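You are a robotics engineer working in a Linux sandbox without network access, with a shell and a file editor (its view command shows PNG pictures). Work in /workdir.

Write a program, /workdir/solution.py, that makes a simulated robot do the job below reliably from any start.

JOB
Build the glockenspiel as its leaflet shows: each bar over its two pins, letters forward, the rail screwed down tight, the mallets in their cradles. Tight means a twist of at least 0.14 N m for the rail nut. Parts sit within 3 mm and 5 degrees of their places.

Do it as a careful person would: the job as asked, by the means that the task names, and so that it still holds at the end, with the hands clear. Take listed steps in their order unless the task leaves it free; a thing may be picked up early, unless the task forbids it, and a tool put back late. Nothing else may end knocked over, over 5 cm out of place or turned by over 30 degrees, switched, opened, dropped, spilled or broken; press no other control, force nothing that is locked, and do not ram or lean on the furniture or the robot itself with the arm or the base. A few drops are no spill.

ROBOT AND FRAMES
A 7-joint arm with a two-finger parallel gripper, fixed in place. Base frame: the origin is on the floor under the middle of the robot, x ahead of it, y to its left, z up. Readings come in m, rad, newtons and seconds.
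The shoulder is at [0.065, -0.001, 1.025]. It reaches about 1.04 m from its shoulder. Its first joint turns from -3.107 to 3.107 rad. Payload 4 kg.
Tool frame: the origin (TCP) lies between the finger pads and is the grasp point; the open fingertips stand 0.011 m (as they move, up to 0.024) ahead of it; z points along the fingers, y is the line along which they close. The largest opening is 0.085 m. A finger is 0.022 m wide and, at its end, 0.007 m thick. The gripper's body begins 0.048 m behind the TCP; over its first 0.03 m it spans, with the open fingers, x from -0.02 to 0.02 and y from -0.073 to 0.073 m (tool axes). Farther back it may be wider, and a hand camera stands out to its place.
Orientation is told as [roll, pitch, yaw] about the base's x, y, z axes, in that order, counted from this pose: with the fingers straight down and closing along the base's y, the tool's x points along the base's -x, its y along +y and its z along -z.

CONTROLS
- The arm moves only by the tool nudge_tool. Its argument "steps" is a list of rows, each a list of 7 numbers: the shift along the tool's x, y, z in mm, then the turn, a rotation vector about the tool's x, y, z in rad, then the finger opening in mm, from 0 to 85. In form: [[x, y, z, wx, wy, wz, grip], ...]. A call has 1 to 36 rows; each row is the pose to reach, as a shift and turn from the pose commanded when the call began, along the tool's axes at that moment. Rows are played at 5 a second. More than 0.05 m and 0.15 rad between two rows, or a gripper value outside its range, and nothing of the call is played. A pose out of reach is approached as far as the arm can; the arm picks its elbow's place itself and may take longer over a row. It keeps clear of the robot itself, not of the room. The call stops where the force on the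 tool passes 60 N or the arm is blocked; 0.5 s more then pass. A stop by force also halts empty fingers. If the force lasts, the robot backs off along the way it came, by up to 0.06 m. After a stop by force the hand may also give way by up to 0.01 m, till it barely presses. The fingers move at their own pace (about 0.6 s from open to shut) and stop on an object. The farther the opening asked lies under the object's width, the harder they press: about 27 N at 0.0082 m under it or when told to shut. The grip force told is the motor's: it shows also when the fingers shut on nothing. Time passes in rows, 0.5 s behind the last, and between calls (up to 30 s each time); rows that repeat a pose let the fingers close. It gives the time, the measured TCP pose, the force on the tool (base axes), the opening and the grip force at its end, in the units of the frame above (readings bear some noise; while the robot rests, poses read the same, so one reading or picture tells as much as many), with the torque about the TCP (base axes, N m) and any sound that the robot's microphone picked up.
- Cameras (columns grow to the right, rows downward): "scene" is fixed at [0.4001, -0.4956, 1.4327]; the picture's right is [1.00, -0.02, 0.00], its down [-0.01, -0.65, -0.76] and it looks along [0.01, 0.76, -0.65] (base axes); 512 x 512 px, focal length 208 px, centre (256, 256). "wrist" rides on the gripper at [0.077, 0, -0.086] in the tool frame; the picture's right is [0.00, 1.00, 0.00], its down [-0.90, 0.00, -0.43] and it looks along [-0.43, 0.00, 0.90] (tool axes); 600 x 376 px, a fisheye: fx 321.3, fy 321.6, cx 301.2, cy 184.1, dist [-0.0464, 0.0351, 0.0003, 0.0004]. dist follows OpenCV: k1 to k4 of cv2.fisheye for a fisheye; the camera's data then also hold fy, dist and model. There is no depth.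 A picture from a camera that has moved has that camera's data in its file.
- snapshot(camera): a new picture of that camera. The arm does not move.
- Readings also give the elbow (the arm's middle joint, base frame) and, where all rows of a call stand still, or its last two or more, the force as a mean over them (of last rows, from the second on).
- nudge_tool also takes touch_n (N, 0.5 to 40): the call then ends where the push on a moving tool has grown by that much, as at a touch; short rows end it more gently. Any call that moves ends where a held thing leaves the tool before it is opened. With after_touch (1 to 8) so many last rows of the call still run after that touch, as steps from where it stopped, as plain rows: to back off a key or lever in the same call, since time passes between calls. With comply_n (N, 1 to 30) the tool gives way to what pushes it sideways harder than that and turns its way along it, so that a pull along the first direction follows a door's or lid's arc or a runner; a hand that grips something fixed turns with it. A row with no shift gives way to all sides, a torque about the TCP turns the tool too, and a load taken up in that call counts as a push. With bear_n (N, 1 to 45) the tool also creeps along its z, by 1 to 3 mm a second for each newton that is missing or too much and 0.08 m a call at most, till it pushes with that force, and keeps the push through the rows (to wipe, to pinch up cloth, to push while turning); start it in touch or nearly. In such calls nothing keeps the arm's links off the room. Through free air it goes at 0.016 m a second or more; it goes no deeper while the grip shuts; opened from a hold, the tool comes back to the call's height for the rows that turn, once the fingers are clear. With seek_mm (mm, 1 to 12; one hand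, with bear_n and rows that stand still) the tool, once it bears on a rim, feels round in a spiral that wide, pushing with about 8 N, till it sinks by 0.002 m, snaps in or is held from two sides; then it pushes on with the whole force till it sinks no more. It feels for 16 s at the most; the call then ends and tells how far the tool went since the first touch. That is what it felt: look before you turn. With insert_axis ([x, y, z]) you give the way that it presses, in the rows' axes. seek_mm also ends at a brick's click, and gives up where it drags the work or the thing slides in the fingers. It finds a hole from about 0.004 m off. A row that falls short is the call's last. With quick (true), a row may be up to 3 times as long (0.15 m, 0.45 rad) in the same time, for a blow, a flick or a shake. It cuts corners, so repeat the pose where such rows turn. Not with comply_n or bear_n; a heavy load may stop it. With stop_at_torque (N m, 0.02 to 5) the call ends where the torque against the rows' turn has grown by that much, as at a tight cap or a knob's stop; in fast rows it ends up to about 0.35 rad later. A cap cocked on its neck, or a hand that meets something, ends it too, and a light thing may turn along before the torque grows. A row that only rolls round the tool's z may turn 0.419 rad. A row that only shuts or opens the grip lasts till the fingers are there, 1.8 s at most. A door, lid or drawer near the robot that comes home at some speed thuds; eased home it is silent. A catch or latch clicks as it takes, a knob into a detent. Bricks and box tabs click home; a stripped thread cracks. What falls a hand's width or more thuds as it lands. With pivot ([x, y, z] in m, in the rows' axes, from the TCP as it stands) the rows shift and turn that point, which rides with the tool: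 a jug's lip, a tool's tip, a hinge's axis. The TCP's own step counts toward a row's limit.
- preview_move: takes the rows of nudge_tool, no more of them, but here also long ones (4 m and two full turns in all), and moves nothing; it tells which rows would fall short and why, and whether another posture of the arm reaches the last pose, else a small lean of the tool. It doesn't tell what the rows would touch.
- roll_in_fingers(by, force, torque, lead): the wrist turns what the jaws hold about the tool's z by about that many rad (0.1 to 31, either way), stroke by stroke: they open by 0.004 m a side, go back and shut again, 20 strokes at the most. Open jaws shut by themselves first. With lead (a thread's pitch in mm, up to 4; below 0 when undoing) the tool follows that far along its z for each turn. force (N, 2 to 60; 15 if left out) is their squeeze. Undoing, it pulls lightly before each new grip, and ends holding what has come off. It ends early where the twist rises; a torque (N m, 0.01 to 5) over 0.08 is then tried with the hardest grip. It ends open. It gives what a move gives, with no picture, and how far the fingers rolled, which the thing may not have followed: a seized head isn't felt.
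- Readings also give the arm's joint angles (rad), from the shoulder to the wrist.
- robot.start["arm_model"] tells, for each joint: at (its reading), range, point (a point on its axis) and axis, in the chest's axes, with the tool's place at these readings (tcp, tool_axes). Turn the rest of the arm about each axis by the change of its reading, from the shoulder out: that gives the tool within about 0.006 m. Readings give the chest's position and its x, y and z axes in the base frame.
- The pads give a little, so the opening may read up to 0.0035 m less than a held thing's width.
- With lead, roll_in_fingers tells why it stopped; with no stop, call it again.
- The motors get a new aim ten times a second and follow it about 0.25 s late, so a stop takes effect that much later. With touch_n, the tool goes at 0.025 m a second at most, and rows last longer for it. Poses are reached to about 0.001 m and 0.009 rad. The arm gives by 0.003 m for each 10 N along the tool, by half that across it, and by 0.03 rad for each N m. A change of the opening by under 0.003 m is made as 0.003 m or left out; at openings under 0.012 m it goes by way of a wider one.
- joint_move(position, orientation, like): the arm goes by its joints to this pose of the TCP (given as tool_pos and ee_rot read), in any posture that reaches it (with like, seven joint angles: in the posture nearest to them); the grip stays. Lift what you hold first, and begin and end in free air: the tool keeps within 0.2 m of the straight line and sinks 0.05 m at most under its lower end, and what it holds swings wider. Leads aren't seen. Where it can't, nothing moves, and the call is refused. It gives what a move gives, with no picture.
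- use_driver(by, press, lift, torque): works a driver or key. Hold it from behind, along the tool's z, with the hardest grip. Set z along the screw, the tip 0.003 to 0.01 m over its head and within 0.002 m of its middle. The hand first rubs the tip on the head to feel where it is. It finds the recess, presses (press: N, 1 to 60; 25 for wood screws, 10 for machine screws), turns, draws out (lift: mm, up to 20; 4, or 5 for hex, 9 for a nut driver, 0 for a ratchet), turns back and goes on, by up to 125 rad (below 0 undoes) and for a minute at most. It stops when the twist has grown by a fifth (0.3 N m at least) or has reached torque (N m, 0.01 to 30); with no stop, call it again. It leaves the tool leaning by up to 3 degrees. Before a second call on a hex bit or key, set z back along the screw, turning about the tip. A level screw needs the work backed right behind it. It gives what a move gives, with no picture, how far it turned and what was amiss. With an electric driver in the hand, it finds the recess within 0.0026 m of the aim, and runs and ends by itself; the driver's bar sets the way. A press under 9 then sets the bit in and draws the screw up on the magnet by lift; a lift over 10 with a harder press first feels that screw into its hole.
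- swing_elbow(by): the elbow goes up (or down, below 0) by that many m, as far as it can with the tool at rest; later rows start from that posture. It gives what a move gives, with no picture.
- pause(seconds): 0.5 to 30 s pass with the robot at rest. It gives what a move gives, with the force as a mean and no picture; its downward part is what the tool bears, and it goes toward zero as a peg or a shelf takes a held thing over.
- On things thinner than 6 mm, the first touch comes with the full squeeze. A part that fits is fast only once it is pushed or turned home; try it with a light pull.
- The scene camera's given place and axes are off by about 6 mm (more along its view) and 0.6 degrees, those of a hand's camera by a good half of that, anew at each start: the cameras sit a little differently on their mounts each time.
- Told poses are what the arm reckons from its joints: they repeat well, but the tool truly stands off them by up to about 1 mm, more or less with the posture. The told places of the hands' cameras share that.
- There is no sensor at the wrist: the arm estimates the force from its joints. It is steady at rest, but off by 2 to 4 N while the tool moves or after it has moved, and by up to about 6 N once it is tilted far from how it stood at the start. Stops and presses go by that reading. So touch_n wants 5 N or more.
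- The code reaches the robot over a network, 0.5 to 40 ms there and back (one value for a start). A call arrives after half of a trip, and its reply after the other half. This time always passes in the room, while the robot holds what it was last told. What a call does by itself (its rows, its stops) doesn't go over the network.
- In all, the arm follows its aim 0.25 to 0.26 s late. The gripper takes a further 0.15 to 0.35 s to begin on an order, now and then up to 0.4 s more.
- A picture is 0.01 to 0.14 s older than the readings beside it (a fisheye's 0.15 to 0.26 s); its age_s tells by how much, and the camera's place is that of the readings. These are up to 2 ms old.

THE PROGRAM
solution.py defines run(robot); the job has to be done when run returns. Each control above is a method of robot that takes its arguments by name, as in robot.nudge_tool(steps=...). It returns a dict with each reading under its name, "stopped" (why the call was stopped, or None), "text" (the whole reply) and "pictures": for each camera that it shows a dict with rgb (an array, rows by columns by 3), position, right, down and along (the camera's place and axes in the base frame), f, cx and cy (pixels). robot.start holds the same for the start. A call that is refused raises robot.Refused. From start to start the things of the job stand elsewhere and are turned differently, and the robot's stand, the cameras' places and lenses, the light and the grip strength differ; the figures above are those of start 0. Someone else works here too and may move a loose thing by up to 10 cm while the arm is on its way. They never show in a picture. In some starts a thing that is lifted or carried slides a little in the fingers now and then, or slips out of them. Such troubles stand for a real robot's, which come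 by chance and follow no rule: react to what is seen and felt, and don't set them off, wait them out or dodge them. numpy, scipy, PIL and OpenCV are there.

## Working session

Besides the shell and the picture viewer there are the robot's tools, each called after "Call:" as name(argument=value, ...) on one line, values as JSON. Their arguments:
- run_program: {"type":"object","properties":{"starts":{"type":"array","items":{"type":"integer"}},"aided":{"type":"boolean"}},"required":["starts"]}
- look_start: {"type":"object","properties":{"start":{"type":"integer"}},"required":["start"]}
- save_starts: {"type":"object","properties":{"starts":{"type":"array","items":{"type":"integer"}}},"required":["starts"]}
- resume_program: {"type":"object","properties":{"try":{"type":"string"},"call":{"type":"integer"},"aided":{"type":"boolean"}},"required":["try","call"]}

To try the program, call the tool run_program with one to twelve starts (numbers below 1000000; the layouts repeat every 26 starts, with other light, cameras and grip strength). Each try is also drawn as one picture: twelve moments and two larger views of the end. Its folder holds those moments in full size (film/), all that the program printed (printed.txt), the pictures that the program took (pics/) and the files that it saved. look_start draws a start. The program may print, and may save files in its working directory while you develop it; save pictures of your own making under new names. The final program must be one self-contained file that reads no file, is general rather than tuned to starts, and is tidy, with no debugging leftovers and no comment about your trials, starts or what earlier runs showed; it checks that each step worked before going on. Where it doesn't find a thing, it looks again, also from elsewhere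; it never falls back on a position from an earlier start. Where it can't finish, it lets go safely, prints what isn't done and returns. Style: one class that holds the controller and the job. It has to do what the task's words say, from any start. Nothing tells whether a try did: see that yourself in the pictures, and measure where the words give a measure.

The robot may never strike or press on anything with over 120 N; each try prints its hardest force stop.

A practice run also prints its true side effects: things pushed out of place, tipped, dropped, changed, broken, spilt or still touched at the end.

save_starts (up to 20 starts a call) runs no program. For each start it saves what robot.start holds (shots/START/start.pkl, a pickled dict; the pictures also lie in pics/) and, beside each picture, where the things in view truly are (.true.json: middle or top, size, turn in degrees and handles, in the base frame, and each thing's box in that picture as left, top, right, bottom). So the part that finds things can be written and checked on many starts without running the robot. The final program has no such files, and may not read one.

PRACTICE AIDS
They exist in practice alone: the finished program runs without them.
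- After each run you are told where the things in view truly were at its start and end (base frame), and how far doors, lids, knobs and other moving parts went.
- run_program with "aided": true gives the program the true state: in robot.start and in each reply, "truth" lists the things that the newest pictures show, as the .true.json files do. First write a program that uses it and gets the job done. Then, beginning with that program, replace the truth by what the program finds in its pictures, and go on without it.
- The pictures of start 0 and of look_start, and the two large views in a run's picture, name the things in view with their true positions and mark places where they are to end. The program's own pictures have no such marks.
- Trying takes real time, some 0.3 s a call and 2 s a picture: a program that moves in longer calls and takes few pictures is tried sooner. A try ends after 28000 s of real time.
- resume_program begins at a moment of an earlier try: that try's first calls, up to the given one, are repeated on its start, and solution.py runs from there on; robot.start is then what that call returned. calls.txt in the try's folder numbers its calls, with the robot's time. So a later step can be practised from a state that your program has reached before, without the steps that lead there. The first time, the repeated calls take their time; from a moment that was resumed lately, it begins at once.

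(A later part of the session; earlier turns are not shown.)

```bash
cd /workdir/dev; ls; wc -c p*.py; cat p0_head.py p1_motion.py
```

```text
an.sh
arm.py
cal.pkl
cam.py
case.txt
col1.py
col2.py
crop.py
crop2.py
cropm.py
dbg.py
drop.py
ed.py
exp0.py
exp1.py
exp10.py
exp11.py
exp12.py
exp2.py
exp2h.py
exp3.py
exp4.py
exp5.py
exp6.py
exp7.py
exp7h.py
exp8.py
exp9.py
fing.py
geo.py
geo1.py
geo2.py
lg.py
lib0.py
m3.py
mk.sh
mont.py
mv.py
off.py
old
p0_head.py
p1_motion.py
p2_find.py
p3_cal.py
p4_job.py
py.sh
rs.sh
sh.sh
t1.py
t_bar.py
t_cal.py
t_ends.txt
t_exam.txt
t_find.py
t_flip.txt
t_leaf.py
t_leaf.txt
t_leaf2.txt
t_mal.txt
t_nutv.py
t_ov.py
t_p2.py
t_plan.py
t_plate.txt
t_plays.py
t_rev.py
t_roll.txt
t_set.py
t_shaft.txt
t_shaft2.txt
t_stock.txt
t_strokes.py
t_stud.txt
t_tint.txt
t_wh2.txt
t_wh3.txt
t_wheel.txt
t_x.py
tl.sh
trouble.py
truths.py
views0.pkl
vm.py
21175 p0_head.py
17027 p1_motion.py
17093 p2_find.py
11991 p3_cal.py
29981 p4_job.py
97267 total
"""Builds the glockenspiel: eight bars, the keeper rail, two nuts and two mallets.

Poses are 4 x 4 matrices in the base frame, lengths are metres. The axes of the instrument's
frame stand on the table under its middle: x runs from the long bars to the short ones, y from
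the mallets to the rail. Parts are found as outlines in the pictures of the hand's camera, and
each is aimed from a picture that shows it in the fingers together with its place.
"""
from contextlib import suppress
from functools import partial
from itertools import islice, product
from types import SimpleNamespace

import cv2
import numpy as np
from scipy.optimize import least_squares
from scipy.spatial.transform import Rotation

MM = 1e-3
UP = np.array([0.0, 0.0, 1.0])

# The kit. Bars are listed in the leaflet's order.
BAR_NAMES = ['red', 'orange', 'yellow', 'green', 'teal', 'blue', 'purple', 'pink']
BAR_HUES = [(-7, 13), (16, 36), (37, 70), (105, 145), (152, 195), (203, 235), (258, 320), (325, 362)]
BAR_LENGTHS = 0.15 * 2 ** (-np.array([0, 2, 4, 5, 7, 9, 11, 12]) / 24)
BAR_WIDTH, BAR_HEIGHT, BAR_HOLE = 25 * MM, 5 * MM, 2.85 * MM
NODE = 0.276                      # a bar's holes lie this share of its length from its middle
PIN_X, ROW_Y, FELT_Z = (31 * np.arange(8) - 108.5) * MM, 67.5 * MM, 32 * MM
PINS = np.array([(x, y) for x, length in zip(PIN_X, BAR_LENGTHS) for y in (ROW_Y, ROW_Y - 2 * NODE * length)])
PLATE, FEET, BEVEL = np.array([160, 107.5, 12]) * MM, 3 * MM, 1.7 * MM
STUD_X, COLLAR_Z, STUD_Z = 146 * MM, 43 * MM, 62 * MM
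RAIL_HALF, RAIL_HOLE = np.array([158, 9, 4]) * MM, 3.5 * MM
NUT_RADIUS, NUT_HEIGHT, NUT_BORE = 11 * MM, 12 * MM, 3.2 * MM
SHAFT_RADIUS, TAIL_X, HEAD_X, HEAD_RADIUS = 3.5 * MM, -100 * MM, 98 * MM, 9.5 * MM
CRADLE_Y, CRADLE_Z = (-65.5 * MM, -91.5 * MM), 25.5 * MM
MAT = np.array([100, 150, 5]) * MM          # the bars and mallets come on two such mats
MAT_BARS_Y, MAT_MALLET_Y, SLAT_Z, REST_MALLET_Z = -60 * MM, 121 * MM, 15 * MM, 19 * MM
LEAFLET_WIDTH, LEAFLET_HEIGHT, LEAFLET_LEAN = 420 * MM, 300 * MM, 0.49
PLATE_COLOUR = np.array([1.0, 0.72, 0.44])
TABLE_Z = 0.725                   # first guess of a table's height; it is measured

# The hand.
UPPER_ARM, FOREARM, WRIST_TO_TCP = 0.4208, 0.3143, 0.3095
EASY_STRETCH, FULL_STRETCH = 0.69, 0.729
MOUNT_PLACE, MOUNT_ANGLES = (0.0768, 0.0, -0.0866), (-0.445, 0.0, np.pi / 2)
PAD_HALF = 11 * MM
APPROACH = 32 * MM                # the fingers wait this far over a part for a last look
SURVEYS = ((0.29, 0.0), (0.25, 0.06), (0.25, -0.06))      # camera distance, shift of the looks
TWIST = 0.4                       # N m at which a stroke on a nut ends
KNURL = 0.35 * MM                 # the least that the fingers part when their pads slip round a nut


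def pose(place=(0, 0, 0), turn=(0, 0, 0)):
    """A pose from a place and a rotation vector or matrix."""
    out = np.eye(4)
    out[:3, :3] = turn if np.ndim(turn) == 2 else Rotation.from_rotvec(turn).as_matrix()
    out[:3, 3] = place
    return out


def flat(place, yaw=0.0):
    return pose(place, (0, 0, yaw))


def inv(a):
    return pose(-a[:3, 3] @ a[:3, :3], a[:3, :3].T)


def apply(a, points):
    return np.asarray(points) @ a[:3, :3].T + a[:3, 3]


def shifted(a, by):
    return pose(a[:3, 3] + by, a[:3, :3])


def rotvec(a):
    return Rotation.from_matrix(a[:3, :3]).as_rotvec()


def gap(a, b):
    """The distance and the angle between two poses."""
    d = inv(a) @ b
    return np.linalg.norm(d[:3, 3]), np.linalg.norm(rotvec(d))


def blend(a, b, share):
    d = inv(a) @ b
    return a @ pose(d[:3, 3] * share, rotvec(d) * share)


def yaw_of(a):
    return np.arctan2(a[1, 0], a[0, 0])


def tilt_of(a):
    return np.arccos(np.clip(abs(a[2, 2]), 0, 1))


def wrap(angle):
    return (angle + np.pi) % (2 * np.pi) - np.pi


def unit(v):
    v = np.asarray(v, float)
    return v / (np.linalg.norm(v, axis=-1, keepdims=True) + 1e-12)


def hand(place, heading, lean=0.0):
    """A tool pose with the camera on the side `heading` and the fingers leaning that way."""
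    ahead = np.array([np.cos(heading), np.sin(heading), 0.0])
    x = np.cos(lean) * ahead + np.sin(lean) * UP
    z = np.sin(lean) * ahead - np.cos(lean) * UP
    return pose(place, np.column_stack([x, np.cross(z, x), z]))


def hue_and_saturation(colours):
    return cv2.cvtColor(np.nanmedian(colours, 0).astype(np.float32)[None, None], cv2.COLOR_RGB2HSV)[0, 0, :2]


def tip_length(opening):
    """How far the fingertips stand ahead of the TCP at an opening."""
    return np.interp(opening / MM, [0, 12, 25, 35, 45, 60, 85], [24.2, 24.6, 24.2, 23.4, 22.2, 19.1, 11.3]) * MM


# Outlines are rows of: point, tangent, outward direction, colour change going outward (0: any).

def marks(points, tangents, outward, tint=(0, 0, 0)):
    return np.hstack(np.broadcast_arrays(np.atleast_2d(points), tangents, outward, np.asarray(tint, float)))


def line(a, b, outward, tint=(0, 0, 0), step=4 * MM, least=6):
    a, b = np.asarray(a, float), np.asarray(b, float)
    length = np.linalg.norm(b - a)
    spare = min(1.5 * MM / length, 0.3)
    share = np.linspace(spare, 1 - spare, max(least, int(length / step)))[:, None]
    return marks(a + share * (b - a), unit(b - a), unit(outward), tint)


def ring(centre, radius, tint=(0, 0, 0), angles=np.arange(12) * np.pi / 6):
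    out = np.column_stack([np.cos(angles), np.sin(angles), 0 * angles])
    return marks(np.asarray(centre) + radius * out, np.cross(UP, out), out, tint)


def box_outline(eye, place, half, tint=(0, 0, 0), step=4 * MM, creases=False):
    """The silhouette of a box with the pose `place`, as seen from `eye`, and the creases within it."""
    eye, axes, rows = apply(inv(place), eye), np.eye(3), []
    for (along, i, j), si, sj in product(((0, 1, 2), (1, 0, 2), (2, 0, 1)), (-1, 1), (-1, 1)):
        facing = np.array([si * eye[i] - half[i], sj * eye[j] - half[j]]) / np.linalg.norm(eye)
        if (facing.prod() < 0 or creases and facing.min() > 0.2) and half[along] > 3 * MM:
            middle = si * half[i] * axes[i] + sj * half[j] * axes[j]
            ends = apply(place, [middle - half[along] * axes[along], middle + half[along] * axes[along]])
            rows.append(line(*ends, place[:3, :3] @ (si * axes[i] + sj * axes[j]), tint, step))
    return np.vstack(rows)


def rod_outline(eye, a, b, radius, tint=(0, 0, 0), least=3):
    a, b = np.asarray(a, float), np.asarray(b, float)
    side = unit(np.cross(b - a, eye - a))
    return np.vstack([line(a + s * radius * side, b + s * radius * side, s * side, tint, least=least) for s in (-1, 1)])


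def ball_outline(eye, centre, radius, away, tint=(0, 0, 0), spread=1.2, count=7):
    """The part of a ball's silhouette that faces `away`."""
    sight = unit(np.asarray(centre) - eye)
    side = unit(np.cross(sight, away))
    angles = np.linspace(-spread, spread, count)[:, None]
    out = np.cos(angles) * np.cross(side, sight) + np.sin(angles) * side
    return marks(centre + radius * out, np.cross(sight, out), out, tint)


def post_outline(eye, foot, radius, height, tint, count=7):
    """An upright cylinder: the near rim of its foot and its sides."""
    foot = np.asarray(foot, float)
    arc = np.arctan2(*(eye - foot)[1::-1]) + np.linspace(-1.3, 1.3, count)
    return np.vstack([ring(foot, radius, tint, arc), rod_outline(eye, foot, foot + height * UP, radius, tint, least=2)])


def plate_outline(eye):
    """The silhouette of the frame's plate, which stands on feet and has rounded edges."""
    half = np.r_[PLATE[:2], (PLATE[2] - FEET) / 2]
    rows = box_outline(eye, pose((FEET + half[2]) * UP), half - BEVEL, (-0.7, 0, 0.7))
    normal = unit(np.cross(rows[:, 3:6], rows[:, :3] - eye))
    rows[:, :3] += BEVEL * normal * np.sign((normal * rows[:, 6:9]).sum(1, keepdims=True))
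    return rows


def frame_outline(eye):
    rows = [box_outline(eye, flat((0, ROW_Y, FELT_Z - 0.65 * MM)), np.array([125.85, 4.92, 0.65]) * MM, (0.3, 1, 0)),
            box_outline(eye, flat((0, -2.57 * MM, FELT_Z - 0.65 * MM), 0.1138), np.array([128.65, 5.87, 0.65]) * MM,
                        (0.3, 1, 0)),
            plate_outline(eye)]
    for x, y in PINS:
        rows.append(post_outline(eye, (x, y, FELT_Z + 0.6 * MM), 2 * MM, 7.25 * MM, (1, 0, 0), 4))
        rows.append(ball_outline(eye, (x, y, FELT_Z + 7.85 * MM), 2 * MM, UP, (1, 0, 0), count=4))
    for x in (-STUD_X, STUD_X):
        rows.append(post_outline(eye, (x, ROW_Y, 30.8 * MM), 6.65 * MM, 12 * MM, (-0.3, -0.3, 1)))
        rows.append(rod_outline(eye, (x, ROW_Y, 52 * MM), (x, ROW_Y, STUD_Z - MM), 3 * MM, least=5))
    return np.vstack(rows)


def bar_outline(index, eye):
    """A bar has its origin in its middle and its letter at the end toward -x."""
    length = BAR_LENGTHS[index]
    top = np.sign(eye[2]) * BAR_HEIGHT / 2
    holes = [ring((s * NODE * length, 0, top), BAR_HOLE) for s in (-1, 1)]
    half = np.array([length, BAR_WIDTH, BAR_HEIGHT]) / 2
    return np.vstack([box_outline(eye, pose(), half, step=2.5 * MM, creases=True)] + holes * bool(abs(unit(eye)[2]) > 0.4))


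def rail_outline(eye):
    holes = [ring((s * STUD_X, 0, np.copysign(RAIL_HALF[2], eye[2])), RAIL_HOLE) for s in (-1, 1)]
    return np.vstack([box_outline(eye, pose(), RAIL_HALF, creases=True)] + holes * bool(abs(unit(eye)[2]) > 0.4))


def nut_outline(eye):
    """A nut's silhouette, the crease over its wall, and its bore unless the eye looks through that from close by."""
    top, angles, distance = np.copysign(NUT_HEIGHT / 2, eye[2]) * UP, np.arange(36) * np.pi / 18, np.linalg.norm(eye)
    wall = (eye[0] * np.cos(angles) + eye[1] * np.sin(angles) - NUT_RADIUS) / distance
    face = (abs(eye[2]) - NUT_HEIGHT / 2) / distance
    rows = [ring(top, NUT_RADIUS, angles=angles[(wall * face <= 0) | (np.minimum(wall, face) > 0.25)]),
            ring(-top, NUT_RADIUS, angles=angles[wall > 0])]
    if wall.max() > 0.25:
        rows.append(rod_outline(eye, -top, top, NUT_RADIUS, least=2 if face > 0.5 else 6))
    if face > 0.5 and (wall.max() > 0.25 or distance > 0.14):
        rows.append(ring(top, NUT_BORE, (0.6, 0.6, 0.6), angles[::2]))
    return np.vstack(rows)


def turned_outline(outline, order, eye):
    """The outline of a thing that stands on its edge, with its axes in another order."""
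    rows = outline(eye[np.argsort(order)])
    return np.hstack([rows[:, first:first + 3][:, order] for first in (0, 3, 6)] + [rows[:, 9:]])


def mallet_outline(eye):
    """By the light, the shaft is brighter or just paler than what lies under it; its points take turns to try both."""
    axis = np.array([1.0, 0, 0])
    shaft = rod_outline(eye, TAIL_X * axis, (HEAD_X - HEAD_RADIUS + 0.6 * MM) * axis, SHAFT_RADIUS, (-1, 0, 0.4))
    shaft[::2, 9:] = (0.5, 0, -1)
    return np.vstack([shaft, ball_outline(eye, HEAD_X * axis, HEAD_RADIUS, axis, (0.6, 0.6, 0.6), spread=2.3, count=30)])


def leaflet_outline(eye):
    """The leaflet has its origin on the table under the middle of its lower edge."""
    left, up = np.array([-LEAFLET_WIDTH / 2, 0, 0]), np.array([0, np.sin(LEAFLET_LEAN), np.cos(LEAFLET_LEAN)])
    tint = (-1.3, -0.3, 1.4)
    return np.vstack([line(left, -left, -up, tint, 10 * MM)] +
                     [line(s * left, s * left + LEAFLET_HEIGHT * up, s * left, tint, 10 * MM) for s in (-1, 1)])


def box_points(half, step):
    """Points along the edges of a box."""
    rows = []
    for along, i, j in ((0, 1, 2), (1, 0, 2), (2, 0, 1)):
        run = np.linspace(-1, 1, max(2, int(2 * half[along] / step) + 2))
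        for si in (-1, 1):
            for sj in (-1, 1):
                edge = np.zeros((len(run), 3))
                edge[:, along], edge[:, i], edge[:, j] = run, si, sj
                rows.append(edge * half)
    return np.vstack(rows)


def span(low, high):
    """A box, as pose and half sizes, from two corners in millimetres."""
    low, high = np.array(low) * MM, np.array(high) * MM
    return pose((low + high) / 2), np.abs(high - low) / 2


def finger_boxes(opening):
    """Boxes round the pads, fingers and knuckles, in the tool's axes."""
    w, tip, boxes = opening / 2 / MM, tip_length(opening) / MM, []
    for s in (-1, 1):
        boxes += [span((-11, s * w, tip - 38), (11, s * (w + 7), tip)),
                  span((-8, s * (w + 7), tip - 40), (8, s * (w + 13), tip - 3)),
                  span((-19, s * (w + 1), -60), (19, s * (w + 34), tip - 41))]
    return boxes


def hand_boxes(opening):
    """The fingers, the palm, the wrist, the camera and the plug behind it."""
    return finger_boxes(opening) + [span((-12, -71, -88), (12, 71, -48)), span((-46, -46, -340), (46, 46, -78)),
                                    span((46, -66, -135), (115, 66, -72)), span((-70, -15, -135), (-40, 15, -95))]


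def frame_boxes():
    """The plate, the two ribs, the pins, the studs with their collars, and the cradles."""
    front, half = span((-134, -9, 0), (134, 9, 32))
    boxes = [span((-160, -108, 0), (160, 108, 12)), span((-156, 58, 0), (156, 77, 32)),
             (flat((0, -2.6 * MM, 0), 0.1138) @ front, half)]
    boxes += [span((x - 2.5, y - 2.5, 30), (x + 2.5, y + 2.5, 42)) for x, y in PINS / MM]
    for x in (-146, 146):
        boxes += [span((x - 7, 60, 30), (x + 7, 75, 43)), span((x - 4, 64, 40), (x + 4, 71, 62))]
    return boxes + [span((x - 4, -102, 0), (x + 4, -55, 32)) for x in (-76, 80)]


def mat_boxes():
    """The mat, the two slats under the bars and the two posts under the mallet."""
    return [span((-100, -150, -10), (100, 150, 3)), span((-100, -91, 0), (100, -82, 14)),
            span((-100, -38, 0), (100, -29, 14)), span((-81, 109, 0), (-71, 132, 26)), span((75, 109, 0), (85, 132, 26))]


def leaflet_boxes(spare=0):
    """The leaning sheet with the prop behind it."""
    sheet, half = span((-210 - spare, -1, -5), (210 + spare, 175, 301))
    return [(pose(turn=(-LEAFLET_LEAN, 0, 0)) @ sheet, half)]


def placed(place, boxes):
    return [(place @ box, half) for box, half in boxes]


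def clearance(ones, others):
    """The least gap between two lists of boxes, by their separating axes; pairs that are far apart are left out."""
    (a, half_a), (b, half_b) = (map(np.array, zip(*boxes)) for boxes in (ones, others))
< truncated lines 407-568 >
...lf.opening = opening
        for first in range(0, len(poses), 36):
            part, start = poses[first:first + 36], self.aim
            rows = [[*(d[:3, 3] / MM).tolist(), *rotvec(d).tolist(), float(self.opening / MM)]
                    for d in (inv(start) @ p for p in part)]
            self.reading = self.robot.nudge_tool(steps=rows, **options)
            ended_early = self.reading['stopped'] or 'out of reach' in self.reading['text']
            if not ended_early and not self.stands_at(part[-1]):
                print('LAG', np.round(gap(part[-1], self.tool), 4), np.round(self.reading['joint angles'], 2))  # DEV
                self.reading = self.robot.pause(seconds=1)
            arrived = self.stands_at(part[-1])
            self.aim = part[-1] if arrived and not ended_early else self.tool
            print('SHORT', np.round(gap(part[-1], self.tool), 4), np.round(self.reading['joint angles'], 2), round(self.stretch(part[-1]), 3), [l[50:130] for l in self.reading['text'].split('\n') if 'out of' in l]) if not self.reading['stopped'] and (ended_early or not arrived) else 0  # DEV
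            if self.reading['stopped'] or not arrived:
                return self.reading['stopped'] or 'fell short'
        return None

    @staticmethod
    def rows(a, b, step=0.04, turn=0.12):
        distance, angle = gap(a, b)
        count = int(max(1, np.ceil(distance / step), np.ceil(angle / turn)))
        return [blend(a, b, k / count) for k in range(1, count + 1)]

    def move(self, *targets, opening=None, step=0.04, rest=1, **options):
        """Goes straight from pose to pose."""
        poses = [self.aim]
        for target in targets:
            poses += self.rows(poses[-1], target, step, min(0.12, 4 * step))
        return self.play(poses[1:] + poses[-1:] * rest, opening, **options)

    def set_fingers(self, opening):
        self.play([self.aim] * 2, opening)

    def lift_elbow(self):
        """Brings the elbow up again if it has drifted to one side."""
        ahead, elbow = unit(self.to_wrist(self.tool)), np.array(self.reading['elbow']) - self.shoulder
        side = unit(np.cross(UP, ahead))
        if abs(elbow @ side) > 0.5 * elbow @ np.cross(ahead, side):
            print('ELBOW', np.round(self.reading['joint angles'], 2))  # DEV
            self.reading = self.robot.swing_elbow(by=0.25)

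    def perch(self, bearing, radius=0.45, lean=0.65):
        """A pose high above the table."""
        return hand(self.shoulder + [radius * np.cos(bearing), radius * np.sin(bearing), 0.03], bearing, lean)

    def unwind(self, tool):
        """Goes to a pose in free air by the joints, into the arm's usual posture."""
        angles = Rotation.from_matrix(tool[:3, :3] @ np.diag([-1.0, 1.0, -1.0])).as_euler('xyz')
        self.reading = self.robot.joint_move(position=tool[:3, 3].tolist(), orientation=angles.tolist(),
                                             like=[float(self.bearing(tool[:3, 3])), 0.2, 0, 1.6, 0, 0.8, 0])
        self.aim = self.tool

    # ---------------------------------------------------------------- keeping clear

    def reachable(self, tool, spare=0.0):
        """Whether the arm takes a pose with its elbow up and its wrist joints inside their ranges."""
        stretch, ahead = self.stretch(tool), unit(self.to_wrist(tool))
        if not 0.27 < stretch < FULL_STRETCH + spare:
            return False
        side = unit(np.cross(UP, ahead))
        bend = np.arccos(min(1, (FOREARM ** 2 + stretch ** 2 - UPPER_ARM ** 2) / (2 * FOREARM * stretch)))
        hinge = np.cross(np.cos(bend) * ahead + np.sin(bend) * np.cross(side, ahead), tool[:3, 2])
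        return hinge @ side > 0.3 - 30 * spare and -unit(hinge) @ tool[:3, 1] > np.cos(2.7)

    def place_of(self, part):
        return self.frame @ part.seat if part.done else part.pose

    def others(self, but):
        """Boxes round the parts that are not in the hand, but for one."""
        return [box for part in self.kit if part.pose is not None and part is not but and part is not self.part
                for box in bulk(part, self.place_of(part))]

    def obstacles(self, but=None):
        """Boxes round all that is known to stand in the way; the leaflet's comes last."""
        boxes = [(pose((0, 0, self.table - 0.503)), np.array([2, 2, 0.5]))] + self.others(but)
        boxes += [box for mat in self.mats for box in placed(mat, mat_boxes())]
        if self.frame is not None:
            boxes += placed(self.frame, frame_boxes())
            if self.leaflet is not None:
                boxes += placed(self.leaflet, leaflet_boxes())
            else:
                boxes += placed(self.frame @ pose((0, 0.12, 0)), leaflet_boxes(spare=110))
        return boxes

    def routes(self, start, goal):
        """Ways between two poses as lists of corners, low and direct ones first."""
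        def raised(tool, z):
            tool = shifted(tool, UP * max(0, self.table + z - tool[2, 3]))
            inward = unit((self.shoulder - tool[:3, 3]) * (1, 1, 0))
            return shifted(tool, inward * max(0, self.stretch(tool) - FULL_STRETCH + 3 * MM))

        def forward(tool):
            return shifted(tool, -self.frame[:3, 1] * max(0, apply(inv(self.frame), tool[:3, 3])[1] - 0.02))

        middle, halfway = apply(self.frame, (0, -0.1, 0.1)), (start + goal)[:3, 3] / 2
        ways = [[], [forward(start)], [forward(goal)], [forward(start), forward(goal)],
                [hand(halfway, self.bearing(halfway), 0.1)],
                [forward(start), hand(middle, self.bearing(middle), 0.2), forward(goal)]]
        for heights in ((0.06, 0.08, 0.1, 0.12), (0.15, 0.19, 0.24)):
            for way, z in product(ways, heights):
                if self.part is not None or z > 0.09:
                    yield [start] + [raised(corner, z) for corner in (start, *way, goal)] + [goal]

    def escapes(self, tool):
        """Poses before and above one in a tight corner, with the hand more upright."""
        upright = hand(tool[:3, 3], self.bearing(tool[:3, 3]))
        for back, up, side, share in product((0.15, 0.1, 0.2), (0.04, 0.01, 0.08), (0, 0.04, -0.04), (0.3, 0.1)):
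            yield shifted(blend(tool, upright, share), self.frame[:3, :3] @ (side, -back, up))

    def travel(self, goal, opening=None):
        """Goes to a pose by a way that keeps the hand and its load clear of everything known."""
        def free(tool):
            least = min(margin, here + gap(self.aim, tool)[0] / 10, there + gap(goal, tool)[0] / 10)
            return self.reachable(tool, 3 * MM) and clearance(placed(tool, boxes), obstacles) > least

        def passable(*corners):
            return all(free(tool) for a, b in zip(corners, corners[1:]) for tool in self.rows(a, b, 0.012, 0.06))

        def ends():
            yield self.aim, goal
            yield from product(*([end, *islice((via for via in self.escapes(end) if passable(end, via)), 2)]
                                 for end in (self.aim, goal)))

        self.lift_elbow()
        if opening is not None and opening < self.opening:
            self.set_fingers(opening)
        obstacles, boxes = self.obstacles(), hand_boxes(self.opening if opening is None else opening)
        if self.part is not None:
            boxes = hand_boxes(self.part.width) + bulk(self.part, self.held)
        here, there = (clearance(placed(tool, boxes), obstacles) - MM for tool in (self.aim, goal))
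        for margin in (10 * MM, 3 * MM):
            for corners in (corners for pair in ends() for corners in self.routes(*pair) if passable(*corners)):
                corners = [b for a, b in zip([self.aim] + corners, corners + [goal]) if max(gap(a, b)) > 1e-4]
                why = self.move(*corners or [goal], opening=opening, step=0.045 if self.part is None else 0.022, rest=2)
                if why:
                    raise Setback(f'the arm stopped on its way: {why}')
                self.aim = blend(self.aim, self.tool, 0.4)
                return
        raise Setback('no clear way for the hand')

    def look_at(self, point, distance, turn=0.0, slant=0.0, opening=0.085):
        """Takes a picture of a point from overhead, or with a slant, as nearly as the arm can."""
        obstacles, bearing = self.obstacles(), self.bearing(point)
        square = yaw_of(self.frame) + np.pi / 2
        leans = sorted((0.0, 0.2, 0.4, 0.55, 0.7, 0.85, 1.0), key=lambda lean: abs(lean + slant - 0.38))
        headings = (square + turn, bearing + turn / 2, bearing, bearing - 0.5, bearing + 0.5)
        for sight, lean, heading in product(((0, -0.05, 1), (0, -0.35, 1.15), (0, -0.55, 1.5)), leans, headings):
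            tool = hand((0, 0, 0), heading, lean)
            tool = shifted(tool, point - apply(tool @ self.mount, distance * np.array(sight)))
            if (self.reachable(tool) and self.stretch(tool) < 0.715
                    and clearance(placed(tool, hand_boxes(opening)), obstacles) > 15 * MM):
                self.travel(tool, opening)
                return self.look()
        return None

    # ---------------------------------------------------------------- seeing

    def view_of(self, picture):
        axes = Rotation.from_matrix(np.column_stack([picture[k] for k in ('right', 'down', 'along')])).as_matrix()
        told, image = pose(picture['position'], axes), (picture['rgb'] * self.balance).astype(np.float32)
        return dict(picture, image=image, grain=np.median(np.linalg.norm(cv2.Laplacian(image, -1), axis=2)), told=told,
                    camera=told @ self.trim, tool=told @ inv(self.mount), opening=self.reading['width'])

    def look(self):
        return self.view_of(self.robot.snapshot(camera='wrist')['pictures']['wrist'])

    @staticmethod
    def project(view, points):
        q = apply(inv(view['camera']), points)
        radius = np.hypot(q[..., 0], q[..., 1]) + 1e-12
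        angle = np.minimum(np.arctan2(radius, q[..., 2]), 1.6)
        scale = angle * np.polyval([*view['dist'][::-1], 1], angle ** 2) / radius
        return scale[..., None] * q[..., :2] * (view['f'], view['fy']) + (view['cx'], view['cy'])

    def visible(self, view, pixels):
        """Which pixels lie in the picture and clear of the gripper."""
        if 'mask' not in view:
            mask = view['mask'] = np.pad(np.ones(np.array(view['image'].shape[:2]) - 6, np.uint8), 3)
            for place, half in placed(view['tool'], finger_boxes(view['opening'])):
                corners = self.project(view, apply(place, box_points(half, 0.02))).astype(np.float32)
                hull = np.round(cv2.convexHull(corners) * 4).astype(np.int32)
                cv2.fillConvexPoly(mask, hull, 0, shift=2)
                cv2.polylines(mask, [hull], True, 0, 5, shift=2)
        return self.sample(view['mask'], pixels, cv2.INTER_NEAREST) > 0

    @staticmethod
    def sample(image, pixels, mode=cv2.INTER_LINEAR):
        grid = np.ascontiguousarray(pixels, np.float32)
        out = cv2.remap(image, grid if grid.ndim == 3 else grid[:, None], None, mode)
        return out if grid.ndim == 3 else out[:, 0]

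    def edges(self, view, outline, place, reach, hidden):
        """Seeks each point of an outline within `reach` pixels across its edge.

        Returns the points, the pixels that each moves outward for a metre along the base's
        axes, the pixels by which its edge lies farther out, the edge's contrast, and on which
        side it is darker.
        """
        rows = outline(apply(inv(place), view['camera'][:3, 3]))
        points = apply(place, rows[:, :3])
        pixels = self.project(view, points)
        seen = self.visible(view, pixels) & ~behind(view['camera'][:3, 3], points, hidden)
        if not seen.any():
            return np.zeros((0, 3)), np.zeros((0, 3)), np.zeros(0), np.zeros(0), np.zeros(0)
        rows, points, pixels = rows[seen], points[seen], pixels[seen]
        slopes = np.stack([self.project(view, points + 1e-5 * axis) - pixels for axis in np.eye(3)], -1) / 1e-5
        along = unit(np.einsum('nij,nj->ni', slopes, rows[:, 3:6] @ place[:3, :3].T))
        across = along[:, ::-1] * (1, -1)
        across *= np.sign(np.einsum('ni,nij,nj->n', across, slopes, rows[:, 6:9] @ place[:3, :3].T))[:, None]
        steps = np.arange(-reach - 1, reach + 1.01, 0.25)
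        run = pixels[:, None] + steps[None, :, None] * across[:, None]
        profile = sum(self.sample(view['image'], run + s * along[:, None], cv2.INTER_CUBIC) for s in (-0.8, 0, 0.8)) / 3
        change, steps, tint = profile[:, 6:] - profile[:, :-6], steps[3:-3], rows[:, 9:]
        contrast = np.where(tint.any(1)[:, None], np.einsum('nsc,nc->ns', change, tint), np.linalg.norm(change, axis=2))
        before, here, after = contrast[:, :-2], contrast[:, 1:-1], contrast[:, 2:]
        peaks = np.where((here > before) & (here >= after), here, 0)
        best = np.arange(len(rows)), np.argmax(peaks * np.exp(-0.5 * (steps[1:-1] / reach) ** 2), 1)
        bend = np.minimum(before[best] - 2 * here[best] + after[best], -1e-6)
        offset = steps[1:-1][best[1]] + 0.25 * np.clip(0.5 * (before[best] - after[best]) / bend, -0.5, 0.5)
        darker = np.tanh(-change[:, 1:-1][best].mean(1) / 25)
        return points, np.einsum('ni,nij->nj', across, slopes), offset, np.maximum(peaks[best], 0), darker

    @staticmethod
    def weights(offset, contrast, reach):
        """Faint edges and outliers count for less."""
        return contrast ** 2 / (contrast ** 2 + 64) / (1 + (offset / max(0.5, reach / 3)) ** 2) ** 2 / 0.5 ** 2

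    def fit(self, views, outline, place, slack, reaches=(8, 5, 3, 2, 1.5), hidden=()):
        """Fits a thing's pose to its edges. `slack` is how far the pose may be off, along and
        about the thing's own axes, in mm and mrad. Bright things may look a little larger than
        they are. Returns the pose and the share of its outline in view that was found."""
        start, prior = place, np.diag(1 / np.r_[np.maximum(slack, 0.01) * MM, 0.3] ** 2)
        for reach in reaches:
            found = [self.edges(view, outline, place, reach, hidden) for view in views]
            points, slopes, offset, contrast, darker = (np.concatenate(part) for part in zip(*found))
            if len(points) < 12:
                return place, 0.0
            turning = np.cross(points - place[:3, 3], slopes)
            jacobian = np.column_stack([slopes @ place[:3, :3], turning @ place[:3, :3], darker])
            drift = inv(start) @ place
            step = np.zeros(7)
            for widen in (4, 2, 1, 1):
                weighted = jacobian.T * self.weights(offset - jacobian @ step, contrast, reach * widen)
                step = np.linalg.solve(weighted @ jacobian + prior,
                                       weighted @ offset - prior @ np.r_[drift[:3, 3], rotvec(drift), 0])
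            place = place @ pose(step[:3], step[3:6])
        return place, float(np.mean((np.abs(offset - jacobian @ step) < 0.8) & (contrast > 4)))
```

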